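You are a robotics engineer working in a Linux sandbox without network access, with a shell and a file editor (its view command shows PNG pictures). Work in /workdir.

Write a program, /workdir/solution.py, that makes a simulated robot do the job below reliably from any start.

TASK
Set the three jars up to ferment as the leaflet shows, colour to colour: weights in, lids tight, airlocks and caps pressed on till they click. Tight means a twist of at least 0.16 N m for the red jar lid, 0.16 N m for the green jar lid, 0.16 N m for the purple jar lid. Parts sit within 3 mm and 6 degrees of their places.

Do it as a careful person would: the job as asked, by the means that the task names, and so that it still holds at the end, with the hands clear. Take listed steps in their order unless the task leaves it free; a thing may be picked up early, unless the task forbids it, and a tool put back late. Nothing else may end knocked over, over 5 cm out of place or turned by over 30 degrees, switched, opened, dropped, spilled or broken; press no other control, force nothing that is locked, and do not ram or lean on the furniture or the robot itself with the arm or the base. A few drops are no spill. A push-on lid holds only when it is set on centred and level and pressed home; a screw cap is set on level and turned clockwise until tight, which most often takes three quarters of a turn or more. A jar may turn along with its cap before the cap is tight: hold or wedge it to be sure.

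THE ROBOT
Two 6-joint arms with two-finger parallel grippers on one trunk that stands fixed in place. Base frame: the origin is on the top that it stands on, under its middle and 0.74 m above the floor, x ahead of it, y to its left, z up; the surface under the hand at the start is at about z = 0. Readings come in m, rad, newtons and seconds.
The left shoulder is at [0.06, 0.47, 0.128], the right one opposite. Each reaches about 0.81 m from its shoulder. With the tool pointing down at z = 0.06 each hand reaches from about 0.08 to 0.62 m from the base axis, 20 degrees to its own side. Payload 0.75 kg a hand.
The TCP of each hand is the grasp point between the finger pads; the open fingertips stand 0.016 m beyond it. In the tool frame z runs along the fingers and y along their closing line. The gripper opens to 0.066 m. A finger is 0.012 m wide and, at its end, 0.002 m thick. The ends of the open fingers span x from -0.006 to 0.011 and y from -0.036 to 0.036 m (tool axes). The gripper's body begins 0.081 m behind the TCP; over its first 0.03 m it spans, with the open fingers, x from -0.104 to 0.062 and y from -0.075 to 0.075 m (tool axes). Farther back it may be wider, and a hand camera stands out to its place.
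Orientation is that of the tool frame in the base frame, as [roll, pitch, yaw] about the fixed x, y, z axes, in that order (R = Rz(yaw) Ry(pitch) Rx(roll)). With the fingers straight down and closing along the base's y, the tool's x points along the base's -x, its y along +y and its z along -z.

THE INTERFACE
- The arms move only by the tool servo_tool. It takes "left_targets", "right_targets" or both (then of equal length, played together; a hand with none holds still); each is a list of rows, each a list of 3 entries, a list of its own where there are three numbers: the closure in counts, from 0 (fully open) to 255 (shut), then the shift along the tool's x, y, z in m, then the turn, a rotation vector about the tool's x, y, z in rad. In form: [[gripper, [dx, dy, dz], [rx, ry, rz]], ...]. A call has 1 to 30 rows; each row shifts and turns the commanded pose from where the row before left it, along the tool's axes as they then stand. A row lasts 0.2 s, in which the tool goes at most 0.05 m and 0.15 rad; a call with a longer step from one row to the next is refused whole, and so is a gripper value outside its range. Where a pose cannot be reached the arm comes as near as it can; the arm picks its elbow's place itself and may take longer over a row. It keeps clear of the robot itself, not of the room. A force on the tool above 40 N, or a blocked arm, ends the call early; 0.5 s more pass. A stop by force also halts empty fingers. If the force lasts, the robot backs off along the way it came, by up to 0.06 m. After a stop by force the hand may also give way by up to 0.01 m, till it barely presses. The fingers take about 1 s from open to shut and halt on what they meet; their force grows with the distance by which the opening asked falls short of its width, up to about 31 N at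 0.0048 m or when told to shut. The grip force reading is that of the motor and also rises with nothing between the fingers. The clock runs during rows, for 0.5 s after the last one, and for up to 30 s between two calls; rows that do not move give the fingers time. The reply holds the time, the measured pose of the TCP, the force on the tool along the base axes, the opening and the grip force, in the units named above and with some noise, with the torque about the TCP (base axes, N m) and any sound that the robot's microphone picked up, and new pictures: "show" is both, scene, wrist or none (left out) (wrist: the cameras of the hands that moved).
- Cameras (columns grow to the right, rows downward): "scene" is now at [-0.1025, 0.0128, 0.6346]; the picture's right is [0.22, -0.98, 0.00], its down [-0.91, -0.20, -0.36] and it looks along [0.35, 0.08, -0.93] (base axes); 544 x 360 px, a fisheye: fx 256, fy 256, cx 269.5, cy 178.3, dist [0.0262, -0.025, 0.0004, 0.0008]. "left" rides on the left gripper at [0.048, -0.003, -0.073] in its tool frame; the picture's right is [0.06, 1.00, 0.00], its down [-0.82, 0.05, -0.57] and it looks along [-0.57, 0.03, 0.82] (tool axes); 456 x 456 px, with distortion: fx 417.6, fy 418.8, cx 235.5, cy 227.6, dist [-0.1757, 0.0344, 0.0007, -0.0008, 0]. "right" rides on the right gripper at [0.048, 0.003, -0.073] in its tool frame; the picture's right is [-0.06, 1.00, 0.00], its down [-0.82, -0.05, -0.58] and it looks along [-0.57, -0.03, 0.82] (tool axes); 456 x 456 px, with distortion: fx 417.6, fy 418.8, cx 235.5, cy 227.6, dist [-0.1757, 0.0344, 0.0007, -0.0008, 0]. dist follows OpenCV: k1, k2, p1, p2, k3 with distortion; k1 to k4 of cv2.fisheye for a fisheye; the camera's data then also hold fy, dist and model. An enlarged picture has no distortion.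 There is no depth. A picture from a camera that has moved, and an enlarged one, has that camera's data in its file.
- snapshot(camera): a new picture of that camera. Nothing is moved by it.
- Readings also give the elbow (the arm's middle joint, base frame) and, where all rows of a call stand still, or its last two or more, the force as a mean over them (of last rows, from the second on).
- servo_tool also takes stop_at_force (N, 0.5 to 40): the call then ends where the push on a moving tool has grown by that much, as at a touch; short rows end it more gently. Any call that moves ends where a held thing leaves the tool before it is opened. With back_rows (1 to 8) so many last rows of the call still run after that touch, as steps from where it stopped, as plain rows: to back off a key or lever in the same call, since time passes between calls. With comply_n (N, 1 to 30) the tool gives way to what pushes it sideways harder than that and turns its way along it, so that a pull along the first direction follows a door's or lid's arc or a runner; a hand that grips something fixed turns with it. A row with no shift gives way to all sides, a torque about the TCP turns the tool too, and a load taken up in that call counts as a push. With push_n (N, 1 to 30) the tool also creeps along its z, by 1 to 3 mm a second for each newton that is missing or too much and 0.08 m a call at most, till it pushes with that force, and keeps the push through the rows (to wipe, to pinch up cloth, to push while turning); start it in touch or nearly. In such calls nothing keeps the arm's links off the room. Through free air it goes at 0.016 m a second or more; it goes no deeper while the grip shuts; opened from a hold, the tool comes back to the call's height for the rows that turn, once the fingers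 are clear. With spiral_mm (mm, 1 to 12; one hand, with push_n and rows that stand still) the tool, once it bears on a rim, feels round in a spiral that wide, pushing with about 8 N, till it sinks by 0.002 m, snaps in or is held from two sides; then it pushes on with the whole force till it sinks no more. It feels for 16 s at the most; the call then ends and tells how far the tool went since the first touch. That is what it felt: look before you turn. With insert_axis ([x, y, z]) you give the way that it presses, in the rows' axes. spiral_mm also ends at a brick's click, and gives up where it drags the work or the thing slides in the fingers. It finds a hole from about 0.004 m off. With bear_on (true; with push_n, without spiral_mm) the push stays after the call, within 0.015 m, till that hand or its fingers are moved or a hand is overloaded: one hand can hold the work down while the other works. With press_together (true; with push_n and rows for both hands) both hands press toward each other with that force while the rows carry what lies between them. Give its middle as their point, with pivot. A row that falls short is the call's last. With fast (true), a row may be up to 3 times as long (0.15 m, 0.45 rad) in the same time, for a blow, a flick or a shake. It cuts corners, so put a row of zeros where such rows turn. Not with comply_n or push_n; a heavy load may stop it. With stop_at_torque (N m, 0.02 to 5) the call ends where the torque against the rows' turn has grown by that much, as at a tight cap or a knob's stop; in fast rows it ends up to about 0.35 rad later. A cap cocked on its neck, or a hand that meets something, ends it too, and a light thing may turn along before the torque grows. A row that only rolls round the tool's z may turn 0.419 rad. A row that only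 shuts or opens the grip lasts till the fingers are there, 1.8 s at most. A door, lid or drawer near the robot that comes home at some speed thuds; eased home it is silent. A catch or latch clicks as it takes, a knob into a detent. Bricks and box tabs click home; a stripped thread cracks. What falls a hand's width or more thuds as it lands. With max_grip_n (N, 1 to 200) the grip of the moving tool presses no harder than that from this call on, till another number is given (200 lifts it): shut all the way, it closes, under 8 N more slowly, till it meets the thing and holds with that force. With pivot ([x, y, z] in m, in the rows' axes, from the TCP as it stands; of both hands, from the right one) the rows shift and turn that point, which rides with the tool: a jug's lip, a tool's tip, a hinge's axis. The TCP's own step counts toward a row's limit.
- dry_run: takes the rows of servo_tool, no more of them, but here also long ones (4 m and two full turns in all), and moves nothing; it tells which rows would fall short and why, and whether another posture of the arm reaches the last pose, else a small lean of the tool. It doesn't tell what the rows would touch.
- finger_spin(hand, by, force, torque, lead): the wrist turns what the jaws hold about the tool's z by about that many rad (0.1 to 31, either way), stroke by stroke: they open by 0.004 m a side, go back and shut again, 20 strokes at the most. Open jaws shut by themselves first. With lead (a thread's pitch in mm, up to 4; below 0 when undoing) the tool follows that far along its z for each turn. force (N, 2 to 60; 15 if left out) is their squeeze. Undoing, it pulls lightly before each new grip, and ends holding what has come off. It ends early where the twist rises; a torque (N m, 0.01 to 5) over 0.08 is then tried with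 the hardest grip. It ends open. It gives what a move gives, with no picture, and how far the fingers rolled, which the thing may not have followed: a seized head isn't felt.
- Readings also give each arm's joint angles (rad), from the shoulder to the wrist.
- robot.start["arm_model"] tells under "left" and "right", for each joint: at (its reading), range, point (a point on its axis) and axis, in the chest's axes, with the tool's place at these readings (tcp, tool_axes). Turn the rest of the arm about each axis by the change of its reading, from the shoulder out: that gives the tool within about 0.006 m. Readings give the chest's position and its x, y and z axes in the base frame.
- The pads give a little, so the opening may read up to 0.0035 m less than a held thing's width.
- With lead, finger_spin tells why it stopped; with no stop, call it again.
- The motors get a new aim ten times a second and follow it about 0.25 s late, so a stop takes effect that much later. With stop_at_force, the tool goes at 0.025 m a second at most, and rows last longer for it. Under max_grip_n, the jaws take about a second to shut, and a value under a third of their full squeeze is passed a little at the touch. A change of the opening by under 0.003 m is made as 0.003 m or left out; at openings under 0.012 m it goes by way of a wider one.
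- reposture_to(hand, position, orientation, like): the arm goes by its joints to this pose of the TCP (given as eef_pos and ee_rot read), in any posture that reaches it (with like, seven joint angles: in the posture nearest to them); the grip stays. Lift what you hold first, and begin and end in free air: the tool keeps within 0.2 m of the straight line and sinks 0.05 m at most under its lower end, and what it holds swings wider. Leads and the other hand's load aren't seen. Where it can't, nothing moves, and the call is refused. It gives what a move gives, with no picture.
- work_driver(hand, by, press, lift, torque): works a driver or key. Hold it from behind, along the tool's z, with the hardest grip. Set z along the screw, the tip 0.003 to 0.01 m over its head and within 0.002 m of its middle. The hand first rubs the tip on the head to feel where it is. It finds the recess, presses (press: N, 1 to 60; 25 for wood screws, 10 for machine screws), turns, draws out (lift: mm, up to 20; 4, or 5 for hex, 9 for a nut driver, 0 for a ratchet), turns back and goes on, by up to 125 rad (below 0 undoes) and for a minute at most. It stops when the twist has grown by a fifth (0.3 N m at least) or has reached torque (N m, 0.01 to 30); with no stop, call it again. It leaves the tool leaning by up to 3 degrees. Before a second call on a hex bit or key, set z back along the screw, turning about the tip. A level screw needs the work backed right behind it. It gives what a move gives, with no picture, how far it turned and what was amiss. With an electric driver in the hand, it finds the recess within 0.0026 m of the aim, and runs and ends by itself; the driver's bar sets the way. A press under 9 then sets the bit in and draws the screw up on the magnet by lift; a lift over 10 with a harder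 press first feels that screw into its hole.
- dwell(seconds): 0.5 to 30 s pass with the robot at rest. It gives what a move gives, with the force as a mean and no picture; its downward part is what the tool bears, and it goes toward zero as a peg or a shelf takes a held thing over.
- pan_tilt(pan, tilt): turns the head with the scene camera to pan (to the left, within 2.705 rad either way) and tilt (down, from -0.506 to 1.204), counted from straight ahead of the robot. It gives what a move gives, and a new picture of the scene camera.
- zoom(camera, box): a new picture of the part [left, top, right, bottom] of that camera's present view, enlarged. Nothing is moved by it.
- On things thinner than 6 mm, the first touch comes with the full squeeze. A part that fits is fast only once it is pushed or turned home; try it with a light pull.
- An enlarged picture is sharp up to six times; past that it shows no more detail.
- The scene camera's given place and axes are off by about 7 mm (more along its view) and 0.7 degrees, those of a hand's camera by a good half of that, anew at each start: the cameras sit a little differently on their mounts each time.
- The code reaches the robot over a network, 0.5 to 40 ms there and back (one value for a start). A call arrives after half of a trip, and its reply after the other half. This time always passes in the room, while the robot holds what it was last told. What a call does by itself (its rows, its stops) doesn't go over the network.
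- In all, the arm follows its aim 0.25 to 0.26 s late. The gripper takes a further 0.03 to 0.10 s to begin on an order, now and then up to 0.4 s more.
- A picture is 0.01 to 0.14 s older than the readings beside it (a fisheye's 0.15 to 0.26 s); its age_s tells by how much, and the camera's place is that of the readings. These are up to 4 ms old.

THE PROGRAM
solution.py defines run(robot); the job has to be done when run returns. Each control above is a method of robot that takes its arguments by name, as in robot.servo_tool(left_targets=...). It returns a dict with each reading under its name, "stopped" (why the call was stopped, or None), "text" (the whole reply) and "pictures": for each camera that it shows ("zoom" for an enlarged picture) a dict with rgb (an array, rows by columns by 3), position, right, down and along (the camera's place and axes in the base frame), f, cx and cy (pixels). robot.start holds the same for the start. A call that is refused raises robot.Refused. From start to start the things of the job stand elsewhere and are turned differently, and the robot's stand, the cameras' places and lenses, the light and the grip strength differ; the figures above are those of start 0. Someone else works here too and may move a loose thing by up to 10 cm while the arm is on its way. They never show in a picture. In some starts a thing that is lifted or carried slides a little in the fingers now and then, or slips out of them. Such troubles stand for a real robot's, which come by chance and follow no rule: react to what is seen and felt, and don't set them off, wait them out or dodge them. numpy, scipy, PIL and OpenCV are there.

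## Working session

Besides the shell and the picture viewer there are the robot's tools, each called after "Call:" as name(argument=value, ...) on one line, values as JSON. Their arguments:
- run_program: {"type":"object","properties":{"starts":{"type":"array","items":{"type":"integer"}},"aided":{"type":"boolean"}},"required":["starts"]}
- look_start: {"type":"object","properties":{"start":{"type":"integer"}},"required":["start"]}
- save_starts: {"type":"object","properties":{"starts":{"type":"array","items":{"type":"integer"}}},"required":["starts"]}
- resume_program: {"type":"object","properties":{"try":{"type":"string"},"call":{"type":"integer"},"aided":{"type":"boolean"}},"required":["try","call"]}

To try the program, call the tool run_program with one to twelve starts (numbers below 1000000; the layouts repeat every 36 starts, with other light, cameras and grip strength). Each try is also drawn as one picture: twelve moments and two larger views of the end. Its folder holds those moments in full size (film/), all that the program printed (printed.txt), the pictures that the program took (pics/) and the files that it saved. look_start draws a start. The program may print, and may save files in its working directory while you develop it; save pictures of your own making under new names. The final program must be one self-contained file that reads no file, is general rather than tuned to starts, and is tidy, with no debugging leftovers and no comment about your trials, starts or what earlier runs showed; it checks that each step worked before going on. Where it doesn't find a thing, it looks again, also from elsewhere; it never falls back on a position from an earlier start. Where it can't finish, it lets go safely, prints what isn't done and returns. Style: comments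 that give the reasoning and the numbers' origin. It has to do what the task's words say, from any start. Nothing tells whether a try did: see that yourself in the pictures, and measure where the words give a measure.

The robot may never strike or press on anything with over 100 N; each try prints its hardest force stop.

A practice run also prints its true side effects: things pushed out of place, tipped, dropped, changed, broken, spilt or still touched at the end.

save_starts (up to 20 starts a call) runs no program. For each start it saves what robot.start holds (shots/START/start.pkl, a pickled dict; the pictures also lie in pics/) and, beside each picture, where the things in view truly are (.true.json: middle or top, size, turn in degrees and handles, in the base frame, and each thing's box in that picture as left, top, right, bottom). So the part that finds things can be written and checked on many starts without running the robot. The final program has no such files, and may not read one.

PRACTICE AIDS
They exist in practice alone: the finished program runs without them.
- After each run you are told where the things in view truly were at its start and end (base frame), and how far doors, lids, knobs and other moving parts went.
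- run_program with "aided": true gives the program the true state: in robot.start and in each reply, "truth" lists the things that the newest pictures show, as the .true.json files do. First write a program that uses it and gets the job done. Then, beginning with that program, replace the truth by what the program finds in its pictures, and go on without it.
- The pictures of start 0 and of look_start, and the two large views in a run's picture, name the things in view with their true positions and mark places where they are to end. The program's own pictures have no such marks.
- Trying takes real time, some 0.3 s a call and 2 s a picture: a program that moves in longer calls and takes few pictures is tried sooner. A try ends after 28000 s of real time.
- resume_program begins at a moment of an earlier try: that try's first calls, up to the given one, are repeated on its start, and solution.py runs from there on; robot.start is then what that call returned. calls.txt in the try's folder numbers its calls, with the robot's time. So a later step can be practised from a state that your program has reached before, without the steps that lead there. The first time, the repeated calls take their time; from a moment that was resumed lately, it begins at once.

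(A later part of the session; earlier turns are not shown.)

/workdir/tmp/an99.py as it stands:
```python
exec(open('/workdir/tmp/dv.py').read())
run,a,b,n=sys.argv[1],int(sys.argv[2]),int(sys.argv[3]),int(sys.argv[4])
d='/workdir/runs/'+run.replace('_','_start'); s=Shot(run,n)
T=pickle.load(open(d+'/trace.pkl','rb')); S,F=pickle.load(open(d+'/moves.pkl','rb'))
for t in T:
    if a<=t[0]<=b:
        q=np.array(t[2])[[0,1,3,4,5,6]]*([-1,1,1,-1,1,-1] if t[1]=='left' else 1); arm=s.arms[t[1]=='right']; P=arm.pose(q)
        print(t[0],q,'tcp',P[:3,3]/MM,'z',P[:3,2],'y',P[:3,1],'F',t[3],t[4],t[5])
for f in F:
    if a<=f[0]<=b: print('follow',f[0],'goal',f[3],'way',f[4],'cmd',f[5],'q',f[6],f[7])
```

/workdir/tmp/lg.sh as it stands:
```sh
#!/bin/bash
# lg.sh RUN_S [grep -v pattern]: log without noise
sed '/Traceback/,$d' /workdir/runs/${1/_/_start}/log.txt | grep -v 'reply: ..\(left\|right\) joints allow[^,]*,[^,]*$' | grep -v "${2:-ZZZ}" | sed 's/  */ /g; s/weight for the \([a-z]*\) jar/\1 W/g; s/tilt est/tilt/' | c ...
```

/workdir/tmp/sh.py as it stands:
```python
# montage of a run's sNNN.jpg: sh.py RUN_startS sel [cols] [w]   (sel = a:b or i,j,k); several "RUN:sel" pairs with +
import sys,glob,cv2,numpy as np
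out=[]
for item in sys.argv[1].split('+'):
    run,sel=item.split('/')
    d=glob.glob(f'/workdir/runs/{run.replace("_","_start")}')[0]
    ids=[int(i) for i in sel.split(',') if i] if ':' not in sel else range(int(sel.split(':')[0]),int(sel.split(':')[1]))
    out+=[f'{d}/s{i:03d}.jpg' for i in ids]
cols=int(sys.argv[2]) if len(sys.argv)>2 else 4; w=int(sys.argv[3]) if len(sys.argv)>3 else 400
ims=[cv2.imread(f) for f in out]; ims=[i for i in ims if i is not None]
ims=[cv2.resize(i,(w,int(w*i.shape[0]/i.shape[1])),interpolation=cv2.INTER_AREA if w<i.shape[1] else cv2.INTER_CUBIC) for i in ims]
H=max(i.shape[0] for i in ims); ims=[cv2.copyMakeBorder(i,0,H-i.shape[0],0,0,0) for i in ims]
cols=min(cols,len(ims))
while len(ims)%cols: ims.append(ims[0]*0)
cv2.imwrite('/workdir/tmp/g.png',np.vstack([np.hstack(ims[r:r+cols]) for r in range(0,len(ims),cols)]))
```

```bash
cd /workdir; ls runs/037_start35 | head -30; sed -n 600,620p runs/037_start35/calls.txt | cut -c1-400; cat tmp/dev.py
```

```text
cal_left.pkl
cal_right.pkl
calls.txt
film
film.png
log.txt
moves.pkl
pics
printed.txt
s000.jpg
s000.pkl
s001.jpg
s001.pkl
s002.jpg
s002.pkl
s003.jpg
s003.pkl
s004.jpg
s004.pkl
s005.jpg
s005.pkl
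s006.jpg
s006.pkl
s007.jpg
s007.pkl
s008.jpg
s008.pkl
s009.jpg
s009.pkl
s010.jpg
600 1050.7 s servo_tool
601 1051.8 s servo_tool
602 1053.0 s servo_tool
603 1054.5 s servo_tool
604 1060.4 s servo_tool
605 1061.2 s reposture_to
606 1062.3 s servo_tool
607 1063.5 s servo_tool
608 1064.6 s servo_tool
609 1065.8 s servo_tool
610 1066.9 s servo_tool
611 1068.1 s servo_tool
612 1069.0 s servo_tool
613 1070.6 s servo_tool
614 1072.1 s servo_tool
615 1072.9 s servo_tool
616 1078.8 s servo_tool
617 1083.7 s servo_tool
618 1084.5 s servo_tool
619 1090.5 s servo_tool
620 1091.2 s servo_tool


FAULTED=[]
import sys,pickle,time,os,traceback,builtins,resource
np.set_printoptions(precision=1,suppress=True,linewidth=200)
LOG=open('log.txt','a'); SPY=[None]
def log(*a):
    r=SPY[0]; builtins.print(f'[{r.n} {r.clock:.0f}]' if r else '',*a,file=LOG,flush=True)
TROUBLES=[]; TRACE=[]
def print(*a):
    if sys.exc_info()[1] is not None and not isinstance(sys.exc_info()[1],Trouble): log('FAULT',' < '.join(f'{f.name}:{f.lineno}' for f in traceback.extract_tb(sys.exc_info()[2])[::-1][:8])); FAULTED.append(1)
    log('PRINT',*a); TROUBLES.append(' '.join(map(str,a)))
def extra(r): return [l for l in r['text'].splitlines() if not l.startswith(('left_','right_','chest','head','clock','picture','stops so far','truth','left joints allow','right joints allow'))]
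def true_frame():
    rack=JOB[0] and JOB[0].world.rack.pose
    if rack is None: return np.eye(4)
    x,y=rack[:2,3]; return rack@inverse(shift(0.3 if x<0.32 else 0.35,round(y/0.05)*0.05))
def tstr(p): return ('W' if p.kind is WEIGHT else p.kind.name)+'-'+p.colour[0]
class Spy:
    """counts calls, keeps the newest truth"""
    def __init__(s,robot,n=0):
        s.r=robot; s.n=n; s.start=robot.start; s.Refused=robot.Refused; s.truth={}; s.clock=0; s.now=[]; s.pics=0; s.keep(robot.start); SPY[0]=s
    def keep(s,r):
        s.last=r; s.clock=r.get('clock') or s.clock
        if r.get('pictures'):
            s.pics+=1; s.now=[t|{'true':t['centre'],'centre':list(apply(true_frame(),t['centre']))} for t in r.get('truth') or []]
            for t in s.now:
                o=s.truth.get(t['name']); s.truth[t['name']]=t
    def __getattr__(s,k):
        if k.startswith('__'): raise AttributeError(k)
        def f(**a):
            s.n+=1
            try: r=getattr(s.r,k)(**a)
            except s.Refused as e: log('REFUSED',k,e); raise
            s.keep(r)
            e=extra(r)
            for sd in SHOULDER:
                if sd+'_targets' in a: TRACE.append((s.n,sd,r[sd+'_joint angles'],r[sd+'_contact_force'],r['stopped'],r[sd+'_wrist_torque'][2]))
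            if e and k in('servo_tool','reposture_to','dwell'): log('    reply:',[x[:150] for x in e])
            return r
        return f
NAMES={(JAR,'red'):'jar of peppers',(JAR,'green'):'jar of pickles',(JAR,'purple'):'jar of beets'}
def tname(p): return NAMES.get((p.kind,p.colour)) or {WEIGHT:'glass weight',LID:p.colour+' jar lid',AIRLOCK:p.colour+' airlock',CAP:p.colour+' airlock cap'}[p.kind]
def true_of(p,near=None,now=None):
    c=[t for t in (SPY[0].now if now is None else now) if t['name']==tname(p)]
    if not c: return None
    return min(c,key=lambda t:0 if near is None else np.linalg.norm(np.array(t['centre'])-near))
def versus(p,pose,now=None):
    if pose is None: return 'no pose'
    m=apply(pose,p.kind.middle); t=true_of(p,m,now)
    if t is None: return f'at {m/MM} (no truth)'
    return f"at {m/MM} true-est {(np.array(t['centre'])-m)/MM} tilt est {angle_between(pose[:3,2],EZ)/DEG:.0f} true {t['tilt']}"
_vi=View.__init__
def _vinit(self,picture,balance=True):
    _vi(self,picture,balance)
    if balance and np.asarray(picture['rgb']).dtype==np.uint8: self.raw=np.asarray(picture['rgb'])
    self.truth=SPY[0].now if SPY[0] else []
View.__init__=_vinit
def pack(v):
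    d=v.__dict__|{'channels':{},'hidden':cv2.imencode('.png',(v.hidden>0.01).astype(np.uint8))[1]}
    if 'raw' in d: d['raw']=cv2.imencode('.png',d['raw'])[1]; d['rgb']=None
    else: d['rgb']=cv2.imencode('.png',np.clip(v.rgb*160,0,255).astype(np.uint8))[1]
    return d
def world_state(w): return dict(things=[{k:([] if k=='tried' else v) for k,v in t.__dict__.items() if k!='kind'} for t in w.fixed+w.parts],rest={k:v for k,v in w.__dict__.items() if isinstance(v,(np.ndarray,float,int))})
def flat(h): return h and (h.arm.side,*h[1:])
def arm_state(a,w): return {k:(w.parts.index(v) if k=='held' and v else flat(v) if k=='hold' else v) for k,v in a.__dict__.items() if k not in('robot','reply','world','glide')}
JOB=[None]
def save_state(job,tag):
    w=job.world
    st=dict(n=job.robot.n,world=world_state(w),head=(job.head.correction,job.head.wide.__dict__|{'rgb':None,'raw':None,'hidden':None,'channels':{}}),arms=[arm_state(a,w) for a in job.arms])
    pickle.dump(st,open(f'state_{job.robot.n}.pkl','wb')); log(f'======== {tag}  (state {job.robot.n}) cpu {time.process_time():.0f}')
def load_state(robot,fn):
    st=pickle.load(open(fn,'rb')); job=Job(Spy(robot,st['n'])); w=job.world
    for t,d in zip(w.fixed+w.parts,st['world']['things']): t.__dict__.update(d)
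    w.__dict__.update(st['world']['rest']); job.head=Head.__new__(Head); job.head.robot=job.robot; job.head.correction=st['head'][0]
    v=View.__new__(View); v.__dict__.update(st['head'][1]); job.head.wide=v
    for a,d in zip(job.arms,st['arms']):
        q=a.q; a.__dict__.update(d); a.held=None if d['held'] is None else w.parts[d['held']]; a.hold=d['hold'] and Hold(a,*d['hold'][1:]); log('resume',fn,a.side,np.abs(q-a.q).max().round(4)); a.q=q
    return job
SHOTS=[]
def shot(tag,view,sets=(),**more):
    im=np.clip(view.rgb*200,0,255).astype(np.uint8)[...,::-1].copy()
    for kind,pose,col in sets:
        if pose is not None:
            for p in view.project(placed(kind.edges(apply(inverse(pose),view.eye)),pose)[:,:3]):
                if np.all(np.abs(p)<5000): cv2.circle(im,tuple(np.round(p*4).astype(int)),3,col,-1,cv2.LINE_AA,2)
    n=len(SHOTS); cv2.putText(im,f'{n} {tag}',(3,14),0,0.5,(255,0,0)); cv2.imwrite('s%03d.jpg'%n,im,[1,92])
    job=JOB[0]
    pickle.dump(dict(tag=tag,view=pack(view),sets=[(k.name,p) for k,p,_ in sets],world=job and world_state(job.world),arms=job and [arm_state(a,job.world) for a in job.arms],**more),open('s%03d.pkl'%n,'wb')); SHOTS.append(tag)
    return f's{n}'
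RED,GREEN=(0,0,255),(0,255,0)
def state(a,tag,goal=None):
    r=a.reply; s=a.side; d=None if goal is None or a.held is None else difference(a.pose()@a.in_hand,goal)
    log('  ',tag,'' if d is None else 'off %s %s'%(d[:3]/MM,d[3:]/DEG),'F',np.array(r[s+'_contact_force']).round(),'Tz %.2f'%r[s+'_wrist_torque'][2],'w %.1f'%(r[s+'_width']/MM))
def wrap(name,owner=None):
    def deco(f):
        g=getattr(owner,name) if owner else globals()[name]
        h=lambda *a,**k: f(g,*a,**k)
        if owner: setattr(owner,name,h)
        else: globals()[name]=h
        return h
    return deco
@wrap('__init__',Job)
def _(g,self,robot): JOB[0]=self; g(self,robot)
@wrap('view',Arm)
def _(g,self): self.__dict__.pop('seen',None); v=g(self); LASTV[0]=v; return v
LASTV=[None]
LASTSCORE=[0]
@wrap('find_in_hand')
def _(g,*a): r=g(*a); LASTSCORE[0]=r[1]; return r
@wrap('check_hold')
def _(g,arm,*a,**k):
    before,part=arm.in_hand,arm.held
    try: r=g(arm,*a,**k)
    except Trouble: log('  hold LOST',part,'w=%.1f'%(arm.opening/MM),versus(part,arm.pose()@before),shot(f'LOST hold {part}',LASTV[0],[(part.kind,arm.pose()@before,RED)])); raise
    d=difference(arm.in_hand@shift(*part.kind.middle),before@shift(*part.kind.middle)); v=LASTV[0]
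    log('  hold',part,'w=%.1f'%(arm.opening/MM),'sc %.2f'%LASTSCORE[0],'chg',d[:3]/MM,d[3:]/DEG,versus(part,arm.pose()@arm.in_hand),shot(f'hold {part}',v,[(part.kind,arm.pose()@before,GREEN),(part.kind,arm.pose()@arm.in_hand,RED)],before=before,side=arm.side))
    return r
@wrap('sight')
def _(g,world,views,part,*a,**k):
    for v in views[:-1]: shot(f'aside {part}',v)
    old=part.pose; near=[(o,o.pose) for o in [world.block]+world.parts if o is not part]
    try: pose=g(world,views,part,*a,**k)
    except Trouble: log('  sight LOST',part,versus(part,old),shot(f'LOST {part}',views[-1],[(part.kind,old,RED)],part=world.parts.index(part),nviews=len(views),old=old)); raise
    near=[(o,p) for o,p in near if o.pose is not p]
    log('  sight',part,'chg',(apply(pose,part.kind.middle)-apply(old,part.kind.middle))/MM,versus(part,pose),*[f'{o.kind.name}:{np.linalg.norm((o.pose-p)[:3,3])/MM:.0f}' for o,p in near],shot(f'sight {part}',views[-1],[(part.kind,pose,RED)]+[(o.kind,o.pose,GREEN) for o,p in near],part=world.parts.index(part),nviews=len(views),old=old)); return pose
@wrap('fit_arm')
def _(g,arm,views,rack):
    r=g(arm,views,rack); pickle.dump([pack(v) for v in views],open(f'cal_{arm.side}.pkl','wb')); log('calibrated',arm.side,np.round(r*10),'err',arm.error[:10]/DEG,arm.error[10:]/MM,'mount',arm.mount[:3]/MM); return r
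@wrap('survey')
def _(g,view,world,things,*a,**k):
    t0=time.process_time(); before=world_state(world); found=g(view,world,things,*a,**k); bad=[]
    if hasattr(view,'q'):
        p=things[0]; log('  scan',p,found.get(p),versus(p,p.pose),'in view:',true_of(p,None) is not None,shot('scan',view,[(p.kind,p.pose,RED)],part=world.parts.index(p))); return found
    for t in TRUTH[0]: t['centre']=list(apply(true_frame(),t['true']))
    for p in things:
        if p.kind is BLOCK: continue
        t=true_of(p,None if p.pose is None else p.middle,TRUTH[0])
        if p not in found or (t and np.linalg.norm(t['centre']-p.middle)>0.012): bad.append(f"{p} ({found.get(p,0):.2f}) {versus(p,p.pose,TRUTH[0])} true {t and np.array(t['centre'])/MM}")
    s=shot('map',view,[(p.kind,p.pose,RED) for p in things if p in found],things=[(world.fixed+world.parts).index(p) for p in things],truth=TRUTH[0],before=before) if bad or len(SHOTS)==0 else ''
    log('  survey %.1fs'%(time.process_time()-t0),len(found),'of',len(things),s,''.join('\n        BAD '+b for b in bad)); return found
TRUTH=[[]]; FIRST={}
@wrap('zoom',Head)
def _(g,self,*a):
    r=g(self,*a); TRUTH[0]=TRUTH[0]+[t for t in SPY[0].now if not any(t['name']==o['name'] and np.linalg.norm(np.subtract(t['centre'],o['centre']))<0.003 for o in TRUTH[0])]; return r
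@wrap('map',Head)
def _(g,self,*a):
    old=TRUTH[0]; TRUTH[0]=[]; v=g(self,*a)
    for t in TRUTH[0]:
        c=[o for o in old if o['name']==t['name']]
        if c and min(np.linalg.norm(np.subtract(t['centre'],o['centre'])) for o in c)>0.0025: log('    changed:',t['name'],np.array(t['centre'])/MM,'tilt',t['tilt'],'' if len(c)>1 else f"from {np.array(c[0]['centre'])/MM}")
    return v
@wrap('persist',Job)
def _(g,self,step,part,*a,**k):
    if step.__name__=='fit': save_state(self,f'{step.__name__} {part}')
    return g(self,step,part,*a,**k)
@wrap('is_home')
def _(g,world,view,part):
    r=g(world,view,part); pose=LASTSEEN[0]; d=np.zeros(6) if pose is None else difference(pose@shift(*part.kind.middle),part.pose@shift(*part.kind.middle))
    log('  confirm',part,r,d[:3]/MM,d[3:5]/DEG,versus(part,part.pose),'turned %.0f'%(part.turned/DEG),shot(f'confirm {part}',view,[(part.kind,pose,RED)],part=world.parts.index(part))); return r
LASTSEEN=[None]
@wrap('see_on_seat')
def _(g,*a): LASTSEEN[0]=g(*a); return LASTSEEN[0]
def hs(h):
    T=inverse(h.in_hand); return '%s tilt %d open %d h %d cost %.1f'%(h.arm.side,round(np.arctan2(T[0,2],-T[2,2])/DEG),round(h.opening/MM),round(apply(T,(0.003,0,0.008))[2]/MM),h.cost)
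@wrap('grasp')
def _(g,world,part,hold):
    log('  pick',part,hs(hold),'cpu %.0f'%time.process_time()); return g(world,part,hold)
@wrap('move',Job)
def _(g,self,part,hold,pose): log('  detour',part,'to',apply(pose,part.kind.middle)/MM); return g(self,part,hold,pose)
@wrap('lower')
def _(g,arm,goal,height,*a,**k):
    try: return g(arm,goal,height,*a,**k)
    finally: state(arm,'lower to %.1f'%(height/MM),goal)
@wrap('bear_down',Arm)
def _(g,self,tool,point,force):
    try: return g(self,tool,point,force)
    finally: state(self,f'bear {force}',frame(point,(tool@self.in_hand)[:3,:3]) if self.held else None)
@wrap('arched_ways')
def _(g,arm,*a):
    log('  arched',arm.side,arm.held); return g(arm,*a)
@wrap('line_up')
def _(g,world,arm,goal,*a,**k):
    r=g(world,arm,goal,*a,**k); log('  lined up',(r[:3,3]-goal[:3,3])/MM); return r
@wrap('proves_tight')
def _(g,arm,axis):
    n=len(TRACE); r=g(arm,axis); state(arm,f'proof {r} turned {arm.held.turned/DEG:.0f} {[round(t[5]*100) for t in TRACE[n-1:]]}',axis); return r
@wrap('twist')
def _(g,arm,axis,path):
    r=g(arm,axis,path); state(arm,f'twist {6*len(path)} -> {r} turned {arm.held.turned/DEG:.0f} q2 {arm.q[2]:.2f}',axis); return r
@wrap('let_go')
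def _(g,arm,pose,*a,**k):
    part=arm.held; state(arm,f'let go {part}',pose); return g(arm,pose,*a,**k)
SETTLES=[]
@wrap('settle',Arm)
def _(g,self,goal,*a):
    seq=[difference(goal,self.pose())]; gl=self.glide
    def glide(*a,**k): r=gl(*a,**k); seq.append(difference(goal,self.pose())); return r
    self.glide=glide
    try: return g(self,goal,*a)
    finally: del self.glide; SETTLES.append((SPY[0].n,self.side,a,np.array(seq)))
FOLLOWS=[]
@wrap('learn_lag',Arm)
def _(g,self,goal,way):
    FOLLOWS.append((SPY[0].n,self.side,self.load,goal,way,self.command,self.q,self.anchored))
    if np.abs(goal-self.q).max()>0.045: log('  HELD BACK',self.side,(goal-self.q)*1000,self.q*100)
    return g(self,goal,way)
def verdict(job):
    job.head.map(); T=TRUTH[0]; out=[]
    jars={c:true_of(job.world.part(JAR,c),None,T) for c in COLOURS}
    for p in job.world.parts:
        j=jars[p.colour]; base=np.array(j['centre']) if j and p.kind is not JAR else apply(job.world.rack.pose,(0,POCKET_Y[p.colour],0.065))
        t=true_of(p,base,T) or SPY[0].truth.get(tname(p))
        if t is None: continue
        d=(np.array(t['centre'])-base)/MM-[0,0,{JAR:0,WEIGHT:41,LID:53,AIRLOCK:95,CAP:133}[p.kind]]
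        log('  END',p,d,t['tilt'])
        if np.hypot(*d[:2])>2.5+(p.kind is JAR)*2 or abs(d[2])>2.1 or t['tilt']>4: out.append(f"{p.colour[0]}{p.kind.name[0].upper()}{d.round().astype(int)}")
    return ' '.join(out)
def experiment(robot):
    if robot.start.get('clock'):
        job=load_state(robot,open('/workdir/tmp/resume.txt').read().strip()); job.prepare=lambda: None; job.get_to_know=lambda p: None
        return resumed(job)
    _run(Spy(robot))
def resumed(job):
    job.work(); job.use()
_run=run
def run(robot):
    try:
        experiment(robot)
        v=verdict(JOB[0]) if SPY[0].truth else ''
    except Exception as e:
        v='CRASH '+repr(e)+' < '.join(f'{f.name}:{f.lineno}' for f in traceback.extract_tb(e.__traceback__)[::-1][:6]); log(traceback.format_exc())
    pickle.dump(TRACE,open('trace.pkl','wb')); pickle.dump((SETTLES,FOLLOWS),open('moves.pkl','wb'))
    s=f'calls {SPY[0].n} pics {SPY[0].pics} cpu {time.process_time():.0f} MB {resource.getrusage(0).ru_maxrss//1024} troubles {len(TROUBLES)-1} faults {len(FAULTED)} | {(TROUBLES or [""])[-1][:150]} | {v}'
    log('SUMMARY',s); builtins.print(s)
```

```bash
cd /workdir; for s in 20 31 33; do echo == $s; tmp/lg.sh 037_$s | grep -B6 -A6 PRINT | cut -c1-220; done
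```

```text
== 20
[580 1065] arched right None
[582 1067] sight green airlock chg [ 0.5 -0.1 0.8] at [ 379.2 -263.1 26.7] true-est [-0.5 0.2 -0.7] tilt 106 true 107 block:1 s82
[582 1067] arched right None
[589 1080] hold green airlock w=30.4 sc 0.64 chg [ 0.8 -0.5 -1. ] [ 0.2 -0.2 0.5] at [ 378.6 -263.2 40.3] true-est [ 0.2 0.3 -0.3] tilt 107 true 107 s83
[589 1080] arched right green airlock
[592 1090] hold green airlock w=30.4 sc 0.61 chg [3.3 0.8 3.5] [-0.1 -9.7 -0.3] at [346. -11.4 178.3] true-est [ 0.2 -0.5 0.7] tilt 9 true 9 s84
[592 1090] PRINT green airlock: the green airlock needs another hold
[592 1090] arched right green airlock
[595 1099] hold green airlock w=30.4 sc 0.67 chg [ 0.5 -0.6 -0.6] [0. 0.4 0.2] at [ 319.8 -282.3 33.3] true-est [-0.1 -0.5 -0.3] tilt 89 true 90 s85
[598 1104] lower to -2.0 off [0.4 0.5 0.5] [ 0.2 -0.1 -0.1] F [-1. 0. 16.] Tz 0.05 w 30.4
[598 1104] let go green airlock off [0.4 0.5 0.5] [ 0.2 -0.1 -0.1] F [-1. 0. 16.] Tz 0.05 w 30.4
[600 1107] arched right None
[609 1111] changed: green airlock [ 320.7 -279.9 16. ] tilt 90 from [ 378.7 -263. 26. ]
--
[872 1500] bear 15 off [-0.6 -1.1 -0.9] [-0.1 0.1 -0.1] F [10. 11. 28.] Tz 0.01 w 37.2
[873 1501] reply: ['heard: snap']
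[873 1501] bear 18 off [-0.6 -1.7 -1.7] [-0.2 0.2 -0.1] F [10. 9. 28.] Tz 0.01 w 37.2
[874 1502] let go purple cap off [ 0.2 -0.4 -0.1] [-0.1 0.2 49.8] F [ 2. 3. -1.] Tz -0.04 w 37.2
[878 1507] confirm purple cap True [-0.4 1.1 0.6] [-0.4 -0.2] at [ 341. -115.9 197.5] true-est [0. 0. 0.5] tilt 0 true 0 turned 0 s128
[878 1507] arched right None
[879 1511] PRINT All three jars are set up.
[887 1511] changed: purple airlock cap [ 341. -115.9 198. ] tilt 0 from [ 456.8 -202.1 7. ]
[887 1511] END red jar [0. 0. 0.] 0
[887 1511] END green jar [0. 0. 0.] 0
[887 1511] END purple jar [0. 0. 0.] 0
[887 1511] END red W [-0. -1. -0.] 0
[887 1511] END green W [ 0. 1. -0.] 0
== 31
[187 336] arched left None
[196 348] changed: jar of peppers [350.6 213.7 65. ] tilt 0 from [250.2 298.3 55. ]
[196 348] survey 0.1s 13 of 13 
[196 348] pick purple W left tilt 12 open 28 h 21 cost 0.7 cpu 52
[196 348] arched left None
[198 356] sight LOST purple W at [247.1 434.1 12. ] true-est [84.5 21.6 -0. ] tilt 0 true 0 s22
[198 356] PRINT purple W: the purple W is not where it was
[199 358] arched left None
[208 364] changed: glass weight [331.6 455.7 12. ] tilt 0 
[208 364] survey 0.2s 13 of 13 
[208 364] pick purple W left tilt 12 open 28 h 21 cost 0.6 cpu 53
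[208 364] arched left None
[210 370] sight purple W chg [-0.2 -3.5 -1.7] at [332.1 454.2 10.3] true-est [-0.5 1.4 1.7] tilt 0 true 0 s23
--
[884 1470] bear 15 off [-1.2 -4.4 0.7] [-0.8 0.4 0. ] F [ 7. 10. 26.] Tz 0.04 w 37.5
[885 1471] reply: ['heard: snap']
[885 1471] bear 18 off [-1.4 -5.7 -0.3] [-1.3 0.4 -0.1] F [ 6. 10. 26.] Tz 0.01 w 37.5
[886 1472] let go purple cap off [-1. -5.9 0.2] [-0.9 0.9 59.8] F [5. 6. 4.] Tz 0.06 w 37.5
[890 1477] confirm purple cap True [1.5 1.1 0.4] [-0.6 0.5] at [350.4 3.7 197.5] true-est [-1. -0. 0.5] tilt 0 true 0 turned 0 s113
[890 1477] arched right None
[891 1481] PRINT All three jars are set up.
[899 1481] changed: purple airlock cap [349.4 3.7 198. ] tilt 0 from [ 253.6 -282.7 7. ]
[899 1481] END red jar [ 0. -0. 0.] 0
[899 1481] END green jar [0. 0. 0.] 0
[899 1481] END purple jar [-1. -0. 0.] 0
[899 1481] END red W [-1. 2. -0.] 0
[899 1481] END green W [-0. 1. -0.] 0
== 33
[170 309] lower to 4.8 off [ 0.8 -0.7 11.1] [ 0.2 -0.5 -1.2] F [ 3. -14. 14.] Tz -0.05 w 55.7
[171 311] lower to 32.0 off [ 0. -0.7 33.7] [-0.5 0.1 0.2] F [ -0. -0. -12.] Tz -0.18 w 55.7
[172 312] hold purple jar w=55.7 sc 0.64 chg [ 1.1 -0.2 -3.2] [0.2 6.4 0.4] at [334.2 6.4 101.5] true-est [-0.1 0.2 -4.5] tilt 7 true 8 s20
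[176 317] lower to 20.2 off [ 0.1 0.3 24.8] [ 0.2 -0.7 -0.2] F [-0. -3. 9.] Tz 0.21 w 55.7
[177 318] lower to 32.0 off [ 0.1 2.2 31.9] [ 0.1 -0.1 0.4] F [ -1. -0. -11.] Tz -0.21 w 55.7
[178 319] hold purple jar w=55.7 sc 0.59 chg [-0.1 0.1 -1. ] [ 0.1 2. -0.2] at [335.9 6.4 98.3] true-est [ 0.2 0.2 -5.3] tilt 2 true 15 s21
[178 319] PRINT purple jar: the purple jar does not go into its place
[180 326] hold purple jar w=55.7 sc 0.65 chg [ 1.1 -0.2 4.2] [ -0.3 -15. -0.7] at [379.5 362.9 69.6] true-est [-0.6 -0.9 0.4] tilt 15 true 17 s22
[182 328] hold purple jar w=55.7 sc 0.79 chg [-0.1 0.4 0. ] [-1.4 -2.1 -0.4] at [379. 360.2 76.5] true-est [ 0. -1.2 0.5] tilt 2 true 2 s23
[185 332] lower to -2.0 off [ 0.5 -0.2 -0. ] [-0. -0.5 0.1] F [-1. -0. 4.] Tz 0.11 w 55.7
[185 332] let go purple jar off [ 0.5 -0.2 -0. ] [-0. -0.5 0.1] F [-1. -0. 4.] Tz 0.11 w 55.7
[187 336] arched left None
[196 339] changed: jar of beets [381. 359. 55.] tilt 0 from [385.9 368.1 55. ]
--
[859 1413] bear 12 off [-1.1 -3.1 0.7] [-0.5 0.2 -0. ] F [10. 14. 26.] Tz -0.01 w 37.1
[860 1414] reply: ['heard: snap']
[860 1414] bear 15 off [-0.7 -5.2 -0.2] [-0.8 0.4 -0.1] F [ 9. 14. 29.] Tz -0.01 w 37.1
[861 1416] let go purple cap off [-0.5 -5.3 0. ] [-0.4 0.8 60. ] F [-2. -4. -5.] Tz 0.03 w 36.8
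[865 1421] confirm purple cap True [-0.7 -0. -0.3] [-0.3 -0.1] at [340.1 5.6 197.5] true-est [ 0. -0. 0.5] tilt 0 true 0 turned 0 s118
[865 1421] arched right None
[866 1426] PRINT All three jars are set up.
[874 1426] changed: purple airlock cap [340.1 5.6 198. ] tilt 0 from [ 157.2 -115. 7. ]
[874 1426] END red jar [0. 0. 0.] 0
[874 1426] END green jar [ 0. -0. 0.] 0
[874 1426] END purple jar [ 0. -0. 0.] 0
[874 1426] END red W [ 1. 0. -0.] 0
[874 1426] END green W [-2. 1. -0.] 0
```

```bash
cd /workdir; tmp/lg.sh 037_33 | sed -n '/pick purple jar/,/changed: jar of beets/p' | head -70 | cut -c1-200; python tmp/sh.py 037_33/7,8,9,12,20,21 3 456
```

```text
[78 181] pick purple jar left tilt 12 open 66 h 62 cost 0.5 cpu 37
[78 181] arched left None
[80 187] sight purple jar chg [ 0.1 0.6 -1.5] at [386.6 368.7 53.5] true-est [-0.7 -0.7 1.5] tilt 0 true 0 s3
[86 196] hold purple jar w=55.7 sc 0.72 chg [ 0.3 0.2 -0.9] [ 0. -0.4 -0.1] at [384.4 368.7 63.6] true-est [-0.6 -0.6 0.4] tilt 1 true 0 s4
[88 204] hold purple jar w=55.7 sc 0.63 chg [-2.8 0.1 0.4] [-0.4 17.6 -0.6] at [338.8 0. 107.2] true-est [ -0.7 6.6 -17.2] tilt 17 true 6 s5
[90 206] hold purple jar w=55.7 sc 0.66 chg [-2.9 -0.3 0.5] [ 0.3 22.9 0.3] at [341.7 6.5 102.6] true-est [ -0.6 4.1 -19.6] tilt 24 true 8 s6
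[92 212] hold purple jar w=55.7 sc 0.62 chg [ 3.8 -0. 10. ] [ -0.7 -17.2 -0.5] at [344.5 5.1 94.6] true-est [ -3.4 -0.5 -10.6] tilt 17 true 32 s7
[96 216] hold purple jar w=55.7 sc 0.55 chg [-0.5 -0. 0.2] [0.3 0.1 0.2] at [340.5 4.9 100.1] true-est [ -6.4 -0.3 -10.1] tilt 0 true 15 s8
[96 216] lined up [0. 0. 0.]
[101 221] lower to 20.2 off [ 0.5 0.2 28.9] [ 0.3 -1.1 -0.3] F [-2. -8. 14.] Tz 0.75 w 55.7
[102 222] lower to 32.0 off [ 0.1 0.8 31.8] [-0. 0.1 0.3] F [ 0. -1. -11.] Tz -0.11 w 55.7
[103 223] hold purple jar w=55.7 sc 0.58 chg [2.7 0.1 7.3] [0.3 3. 0.1] at [342.3 6.4 89.6] true-est [-8.2 0.2 -2.6] tilt 3 true 15 s9
[107 228] lower to 20.2 off [ 1.3 -0.6 22.6] [-0.1 -0.3 -0.2] F [-1. -1. 1.] Tz 0.17 w 55.7
[108 229] lower to 12.5 off [ 1. -0.5 21.1] [ 0.1 -0.8 -0.6] F [-3. -8. 12.] Tz 0.71 w 55.7
[109 231] lower to 32.0 off [ 0.2 -0.4 30. ] [ 0. -0. -0.] F [ 0. -1. -12.] Tz -0.24 w 55.7
[110 232] hold purple jar w=55.7 sc 0.59 chg [-0.1 0.1 -0.6] [ 0.6 -0.4 -0. ] at [342.1 5.2 96.1] true-est [-8. -0.6 -3.1] tilt 1 true 18 s10
[113 236] lower to 20.2 off [ 0.6 -1.4 22. ] [-0.4 -0.2 0.1] F [ 0. -1. 2.] Tz 0.22 w 55.7
[114 237] lower to 12.5 off [ 1.3 -2.7 21.3] [-0.5 -1. -0.1] F [-2. -5. 12.] Tz 0.40 w 55.7
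[115 239] lower to 32.0 off [-1.1 0.7 31. ] [0. 0.2 0.4] F [ -1. 0. -13.] Tz -0.17 w 55.7
[116 240] hold purple jar w=55.7 sc 0.60 chg [ 0.1 0.1 -1.7] [-0.2 0.5 0. ] at [339. 8.1 97.8] true-est [-6.9 -0.5 -3.8] tilt 1 true 17 s11
[120 244] lower to 20.2 off [ 0.6 -0.8 22.5] [-0. -0.2 -0.2] F [-1. -3. 4.] Tz 0.22 w 55.7
[121 246] lower to 12.5 off [ 0.6 -0.9 22. ] [ 0. -1. -0.4] F [-3. -8. 12.] Tz 0.46 w 55.7
[122 248] lower to 32.0 off [ 1.3 -0.2 33.1] [-0. -0.3 0. ] F [ -1. 1. -13.] Tz -0.19 w 55.7
[123 248] hold purple jar w=55.7 sc 0.61 chg [1.1 0.2 0.9] [-0. -2. 0.4] at [339.5 7. 97.1] true-est [-6.4 -0.4 -3.1] tilt 2 true 18 s12
[126 252] lower to 20.2 off [ 1.5 1.9 23. ] [ 0.5 -0.2 -0.1] F [ 0. -2. 3.] Tz 0.21 w 55.7
[127 254] lower to 12.5 off [ 1.9 1.7 22.1] [ 0.7 -0.8 -0.4] F [-2. -4. 14.] Tz 0.31 w 55.7
[128 256] lower to 32.0 off [ 0.7 1.2 29.8] [ 0.1 -0.1 0.1] F [ 1. -1. -13.] Tz -0.20 w 55.7
[129 256] hold purple jar w=55.7 sc 0.57 chg [ 1.6 -0. -3.7] [0.1 2. 0.2] at [336.5 4.6 97.2] true-est [-2.4 -1.1 -5.2] tilt 2 true 16 s13
[132 260] lower to 20.2 off [ 2. 1.4 25.6] [ 0.4 -0.5 -0.2] F [-3. -1. 9.] Tz 0.23 w 55.7
[133 262] lower to 32.0 off [-0.3 1.4 30.1] [ 0.4 0.1 -0.1] F [ 0. 0. -13.] Tz -0.22 w 55.7
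[134 262] hold purple jar w=55.7 sc 0.62 chg [ 1.1 0.2 -0.4] [-0.4 -0.8 -0.4] at [340.3 5.1 95.2] true-est [-2.2 -0.5 -4.2] tilt 1 true 18 s14
[137 266] lower to 20.2 off [ 0.3 0.4 24. ] [ 0.3 -0.5 -0.3] F [-1. -4. 10.] Tz 0.28 w 55.7
[138 268] lower to 12.5 off [ 0.4 0.5 23.4] [ 0.2 -0.9 -0.4] F [-4. -6. 16.] Tz 0.63 w 55.7
[139 270] lower to 32.0 off [ 0.5 -0.3 31.8] [-0. -0.2 -0.3] F [ -1. -0. -13.] Tz -0.23 w 55.7
[140 270] hold purple jar w=55.7 sc 0.62 chg [ 0.7 0. -0.3] [-0.1 -0.1 0.2] at [337.8 5. 97.1] true-est [-0.7 -0.4 -4.1] tilt 0 true 17 s15
[142 273] lower to 20.2 off [-0.2 0.2 25.7] [ 0.2 -0.6 -0.3] F [-4. -1. 10.] Tz 0.43 w 55.7
[143 274] lower to 32.0 off [-0.1 -1. 34.5] [-0.2 0.1 0.1] F [ -1. 0. -12.] Tz -0.20 w 55.7
[144 275] hold purple jar w=55.7 sc 0.61 chg [0.2 0. 0. ] [ 0.4 0.4 -0.3] at [343.9 6. 99.8] true-est [-0.8 -1.4 -3.8] tilt 1 true 17 s16
[146 278] lower to 20.2 off [ 0.6 -1.8 25.2] [-0.3 -0.5 -0. ] F [-2. -7. 9.] Tz 0.26 w 55.7
[147 280] lower to 32.0 off [ 0.4 -0.9 32.9] [-0.1 -0.2 -0. ] F [ 1. -2. -12.] Tz -0.24 w 55.7
[148 280] hold purple jar w=55.7 sc 0.58 chg [-0.4 -0.2 -1.1] [0.2 2.3 0.1] at [342.3 7.9 99.5] true-est [-0.2 -0.3 -5.5] tilt 2 true 17 s17
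[153 286] lower to 20.2 off [-1.2 -2.8 24.4] [-0.4 -0.4 -0.6] F [ -2. -12. 12.] Tz 0.32 w 55.7
[154 288] lower to 12.5 off [-1.2 -2.8 24.1] [-0.3 -0.7 -0.7] F [-6. -9. 16.] Tz 0.64 w 55.7
[155 289] lower to 32.0 off [-0.7 -2.8 30.8] [-0.7 -0. 0.2] F [ 0. -3. -14.] Tz -0.32 w 55.7
[156 290] hold purple jar w=55.7 sc 0.59 chg [-0.6 -0.2 2.9] [-0.2 -6.4 0.3] at [342.8 8.6 96. ] true-est [-2.7 -0.9 -3. ] tilt 6 true 20 s18
[161 296] lower to 20.2 off [-1.8 -2.1 21.9] [-0.1 -0.1 -0.3] F [ 1. -6. 5.] Tz 0.21 w 55.7
[162 297] lower to 12.5 off [-4.6 -1.9 14.7] [-0.2 0.2 -0.2] F [-3. 0. 4.] Tz -0.08 w 55.7
[163 299] lower to 4.8 off [-4.1 -2.1 14.7] [-0.3 -0.1 -0.4] F [ -3. -12. 16.] Tz 0.65 w 55.7
[164 301] lower to 32.0 off [ 0. -1. 33.7] [-0.5 -0.1 0.2] F [ -0. -1. -13.] Tz -0.19 w 55.7
[165 302] hold purple jar w=55.7 sc 0.60 chg [ 0.9 -0. 0.6] [ 0.9 -3.9 0.6] at [337.4 8.2 98.1] true-est [-2.3 -0.6 -2.1] tilt 4 true 13 s19
[168 306] lower to 20.2 off [-0.4 -0.4 22.3] [-0. 0.2 -0.3] F [ 1. -6. 4.] Tz 0.12 w 55.7
[169 308] lower to 12.5 off [-0.4 -0.9 15.1] [ 0.1 0.1 -0.6] F [ 2. -5. 3.] Tz -0.01 w 55.7
[170 309] lower to 4.8 off [ 0.8 -0.7 11.1] [ 0.2 -0.5 -1.2] F [ 3. -14. 14.] Tz -0.05 w 55.7
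[171 311] lower to 32.0 off [ 0. -0.7 33.7] [-0.5 0.1 0.2] F [ -0. -0. -12.] Tz -0.18 w 55.7
[172 312] hold purple jar w=55.7 sc 0.64 chg [ 1.1 -0.2 -3.2] [0.2 6.4 0.4] at [334.2 6.4 101.5] true-est [-0.1 0.2 -4.5] tilt 7 true 8 s20
[176 317] lower to 20.2 off [ 0.1 0.3 24.8] [ 0.2 -0.7 -0.2] F [-0. -3. 9.] Tz 0.21 w 55.7
[177 318] lower to 32.0 off [ 0.1 2.2 31.9] [ 0.1 -0.1 0.4] F [ -1. -0. -11.] Tz -0.21 w 55.7
[178 319] hold purple jar w=55.7 sc 0.59 chg [-0.1 0.1 -1. ] [ 0.1 2. -0.2] at [335.9 6.4 98.3] true-est [ 0.2 0.2 -5.3] tilt 2 true 15 s21
[178 319] PRINT purple jar: the purple jar does not go into its place
[180 326] hold purple jar w=55.7 sc 0.65 chg [ 1.1 -0.2 4.2] [ -0.3 -15. -0.7] at [379.5 362.9 69.6] true-est [-0.6 -0.9 0.4] tilt 15 true 17 s22
[182 328] hold purple jar w=55.7 sc 0.79 chg [-0.1 0.4 0. ] [-1.4 -2.1 -0.4] at [379. 360.2 76.5] true-est [ 0. -1.2 0.5] tilt 2 true 2 s23
[185 332] lower to -2.0 off [ 0.5 -0.2 -0. ] [-0. -0.5 0.1] F [-1. -0. 4.] Tz 0.11 w 55.7
[185 332] let go purple jar off [ 0.5 -0.2 -0. ] [-0. -0.5 0.1] F [-1. -0. 4.] Tz 0.11 w 55.7
[187 336] arched left None
[196 339] changed: jar of beets [381. 359. 55.] tilt 0 from [385.9 368.1 55. ]
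[196 339] pick purple jar left tilt 24 open 66 h 62 cost 0.9 cpu 45
[196 339] arched left None
[198 345] sight purple jar chg [ 0.9 0.4 -0.8] at [380.9 360.4 54.2] true-est [ 0.1 -1.4 0.8] tilt 0 true 0 s24
[204 355] hold purple jar w=55.7 sc 0.77 chg [ 0.8 0.3 -0.9] [-0.2 -0.4 -0.2] at [378.7 359.3 64.2] true-est [-0.7 -1.3 0.8] tilt 1 true 1 s25
[206 362] hold purple jar w=55.7 sc 0.84 chg [-0.9 -0.7 0.6] [ 0.3 0.3 -0.3] at [339.8 5. 96.8] true-est [0.3 1.7 0.2] tilt 1 true 1 s26
```

```bash
cd /workdir; tmp/lg.sh 037_35 | awk '/pick purple lid/{c++} c>=1' | head -60 | cut -c1-200; python tmp/an99.py 037_35 606 616 64
```

```text
[508 888] pick purple lid right tilt 0 open 66 h 11 cost 1.1 cpu 93
[508 888] arched right None
[511 898] sight purple lid chg [ 0.4 -0. 1.1] at [243.4 20.3 11.1] true-est [ 1. -1. -0.1] tilt 0 true 0 s60
[520 908] hold purple lid w=54.9 sc 0.77 chg [ 0.1 -0.1 0.5] [ 0.2 0.2 -0. ] at [244.5 22. 24.2] true-est [ 1. -0.7 -0.2] tilt 1 true 1 s61
[520 908] arched right purple lid
[522 914] hold purple lid w=54.9 sc 0.77 chg [ 0.2 0.4 -0.2] [ 0.1 0.4 -0. ] at [348.1 -52. 136.5] true-est [-0.1 -0.3 0.5] tilt 1 true 1 s62
[526 917] hold purple lid w=54.9 sc 0.75 chg [-0.2 0.1 0.5] [ 0.1 -0.1 -0. ] at [346.2 -52.7 136.2] true-est [-0.1 -0.6 0.8] tilt 1 true 0 s63
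[526 917] lined up [0. 0. 0.]
[533 924] lower to 2.5 off [-0.7 0.8 6.4] [-0.1 -0.5 0.1] F [-5. -6. 6.] Tz -0.02 w 54.9
[534 925] hold purple lid w=54.9 sc 0.77 chg [-0.3 0.1 0.2] [-0.2 -0.8 -0. ] at [345.3 -51.2 123.2] true-est [-0.2 -1.1 0.8] tilt 1 true 0 s64
[535 931] twist 192 -> False turned 84 q2 1.10 off [ 0.7 -0. 7. ] [ 0.2 0.1 -83.6] F [4. 4. 5.] Tz 0.06 w 54.9
[537 938] twist 108 -> False turned 167 q2 1.10 off [ 0.4 -0.7 6.1] [ -0.1 -0.1 -167.3] F [2. 2. 6.] Tz 0.10 w 54.9
[539 942] twist 24 -> False turned 191 q2 1.10 off [ 0.4 -0.9 5.9] [ 0.1 0.1 169.2] F [5. 5. 7.] Tz 0.10 w 54.9
[547 963] reply: ['stopped in row 14 (right hand): the torque grew by the amount asked; the commanded pose is now the measured one']
[548 964] twist 312 -> True turned 231 q2 1.11 off [-1. -0.7 5. ] [ 0.1 -0. 80.9] F [11. 18. 6.] Tz -0.01 w 54.2
[560 978] proof False turned 231 [-13, 7, 10, 8, 6, 9, 9, 12, 9, 9, 8, 9, 9] off [-1.9 -1.5 5. ] [ 0.1 -0.3 71.9] F [ 4. 7. -0.] Tz 0.09 w 54.2
[562 980] reply: ['stopped in row 5 (right hand): the torque grew by the amount asked; the commanded pose is now the measured one']
[563 981] twist 264 -> True turned 241 q2 1.15 off [-1.8 -2.1 5.1] [ 0.7 -0.7 62.6] F [11. 15. 4.] Tz 0.03 w 54.2
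[575 995] proof False turned 241 [-9, 7, 9, 9, 6, 11, 7, 9, 11, 2, 9, 7, 6] off [-2.2 -2.2 5.3] [ 0.7 -1. 53.3] F [ 3. 5. -5.] Tz 0.06 w 54.2
[577 1004] twist 240 -> False turned 324 q2 1.13 off [-0.8 -0.5 4. ] [ 0.5 0.1 -30.1] F [5. 7. 6.] Tz 0.09 w 54.2
[579 1013] twist 162 -> False turned 407 q2 1.13 off [-0.6 -1.3 3. ] [ 0.3 0.6 -113.5] F [ 9. 12. 8.] Tz 0.08 w 54.2
[581 1016] reply: ['stopped in row 5 (right hand): the torque grew by the amount asked; the commanded pose is now the measured one']
[582 1016] twist 78 -> True turned 416 q2 1.14 off [-0.1 -1.5 2.7] [ 0.6 1.1 -121.8] F [12. 18. 6.] Tz -0.01 w 54.2
[594 1030] proof False turned 416 [-10, 2, 8, 12, 6, 8, 7, 9, 6, 10, 8, 5, 4] off [-0.4 -2. 2.8] [ 0.9 1.2 -131. ] F [ 2. 3. -7.] Tz 0.04 w 54.2
[596 1038] twist 60 -> False turned 475 q2 1.14 off [ 0.1 -2.6 1.8] [ -0.2 -0.7 169.6] F [-4. -4. -1.] Tz 0.08 w 54.2
[604 1060] reply: ['stopped in row 13 (right hand): the torque grew by the amount asked; the commanded pose is now the measured one']
[605 1061] twist 312 -> True turned 512 q2 1.12 off [-0.2 -0.5 0.9] [ 0.2 0.1 85.2] F [10. 13. 2.] Tz -0.03 w 54.2
[610 1067] proof True turned 512 [-12, 4, 22, 28, 29, 36] off [ 0.2 -0.3 0.8] [ 0.2 -0.1 82.6] F [7. 8. 0.] Tz 0.36 w 54.2
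[611 1068] let go purple lid off [ 0.2 -0.4 -1. ] [ 0.1 -0.3 172.7] F [5. 9. 0.] Tz -0.02 w 54.2
[615 1073] confirm purple lid False [0. 0. 0.] [0. 0.] at [346. -52.3 117. ] true-est [ 0.3 55. -9. ] tilt 0 true 41 turned 512 s65
[615 1073] arched right None
[618 1084] confirm purple lid False [0. 0. 0.] [0. 0.] at [346. -52.3 117. ] true-est [ 0.3 55. -9. ] tilt 0 true 41 turned 512 s66
[618 1084] arched right None
[620 1091] confirm purple lid False [0. 0. 0.] [0. 0.] at [346. -52.3 117. ] true-est [ 0.3 55. -9. ] tilt 0 true 41 turned 512 s67
[620 1091] PRINT purple lid: the purple lid does not show in its place
[621 1094] arched right None
[630 1098] changed: jar of beets [346.2 -32.3 68. ] tilt 41 from [345.1 -51.3 65. ]
[630 1098] changed: glass weight [346.3 -4.3 98. ] tilt 41 
[630 1098] changed: purple jar lid [346.3 2.7 108. ] tilt 41 from [244.4 19.3 11. ]
[630 1098] survey 0.5s 8 of 8 s68 
 BAD purple lid (0.50) at [433.9 -3.7 10. ] true-est [-87.5 6.4 98. ] tilt 0 true 41 true [346.3 2.7 108. ]
[630 1098] arched right None
[632 1108] arched right None
[635 1117] sight LOST purple lid at [433.9 -3.7 10. ] true-est [-87.5 6.4 98. ] tilt 0 true 41 s70
[635 1117] PRINT purple lid: the purple lid is not where it was
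[636 1120] arched right None
[646 1128] survey 0.5s 8 of 8 s71 
 BAD purple lid (0.49) at [434.3 -3.6 10. ] true-est [-88. 6.3 98. ] tilt 0 true 41 true [346.3 2.7 108. ]
[646 1128] arched right None
[649 1139] arched right None
[652 1150] sight LOST purple lid at [434.3 -3.6 10. ] true-est [-88. 6.3 98. ] tilt 0 true 41 s73
[652 1150] PRINT purple lid: the purple lid is not where it was
[653 1152] arched right None
[663 1160] survey 0.4s 8 of 8 s74 
 BAD purple lid (0.50) at [435.3 -3.2 10. ] true-est [-89. 6. 98.] tilt 0 true 41 true [346.3 2.7 108. ]
[663 1160] arched right None
[666 1172] arched right None
[669 1183] sight LOST purple lid at [435.3 -3.2 10. ] true-est [-89. 6. 98.] tilt 0 true 41 s76
[669 1183] PRINT purple lid: the purple lid is not where it was
[670 1185] arched right None
606 [ 0.96  0.54  1.12  0.02  1.47 -2.06] tcp [345.94 -52.64 125.94] z [-0. -0. -1.] y [-0.09 -1.    0.  ] F [9.0, 13.7, 2.8] None 0.04
607 [ 0.96  0.54  1.12  0.02  1.47 -2.06] tcp [345.95 -52.64 125.94] z [-0. -0. -1.] y [-0.09 -1.    0.  ] F [5.4, 8.5, 0.5] None 0.22
608 [ 0.96  0.54  1.12  0.02  1.47 -2.04] tcp [346.07 -52.47 125.93] z [-0.  0. -1.] y [-0.11 -0.99 -0.  ] F [6.1, 8.1, -0.7] None 0.28
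609 [ 0.96  0.54  1.12  0.02  1.47 -2.03] tcp [346.04 -52.52 125.34] z [-0.  0. -1.] y [-0.12 -0.99 -0.  ] F [10.5, 14.7, 2.7] None 0.29
610 [ 0.96  0.54  1.12  0.02  1.47 -2.02] tcp [346.28 -52.19 126.35] z [ 0.  0. -1.] y [-0.13 -0.99 -0.  ] F [6.7, 8.2, 0.3] None 0.36
611 [ 0.96  0.54  1.12  0.02  1.47 -2.02] tcp [346.28 -52.19 126.35] z [ 0.  0. -1.] y [-0.13 -0.99 -0.  ] F [4.7, 8.8, 0.1] None -0.02
612 [ 0.96  0.54  1.12  0.02  1.47 -2.02] tcp [346.11 -52.07 126.35] z [-0.  0. -1.] y [-0.13 -0.99 -0.  ] F [4.4, 8.8, -2.0] None -0.01
613 [ 0.96  0.53  1.04  0.02  1.55 -2.02] tcp [344.53 -51.87 152.35] z [-0.01  0.01 -1.  ] y [-0.13 -0.99 -0.01] F [1.7, 4.0, -11.3] None -0.04
614 [ 0.93  0.57  0.89  0.02  1.67 -2.05] tcp [359.88 -55.3  179.5 ] z [-0.01  0.01 -1.  ] y [-0.13 -0.99 -0.01] F [-13.0, -17.8, -7.7] None -0.04
615 [ 0.93  0.57  0.89  0.02  1.67 -2.05] tcp [360.04 -55.08 180.7 ] z [-0.    0.01 -1.  ] y [-0.13 -0.99 -0.01] F [-13.6, -17.0, -7.7] None -0.01
616 [0.76 0.68 0.81 0.45 1.69 0.4 ] tcp [379.42 -48.58 166.75] z [-0.33  0.26 -0.91] y [-0.35  0.86  0.38] F [-18.0, -15.7, -6.3] None -0.1
follow 613 goal [ 0.96  0.54  1.04  0.02  1.55 -2.02] way [ 0. -1. -1.  0.  1.  0.] cmd [ 0.96  0.47  1.03  0.02  1.55 -2.03] q [ 0.96  0.53  1.04  0.02  1.55 -2.02] True
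follow 614 goal [ 0.94  0.57  0.88  0.02  1.67 -2.04] way [-1.  1. -1. -1.  1. -1.] cmd [ 0.93  0.57  0.87  0.02  1.68 -2.05] q [ 0.93  0.57  0.89  0.02  1.67 -2.05] True
```

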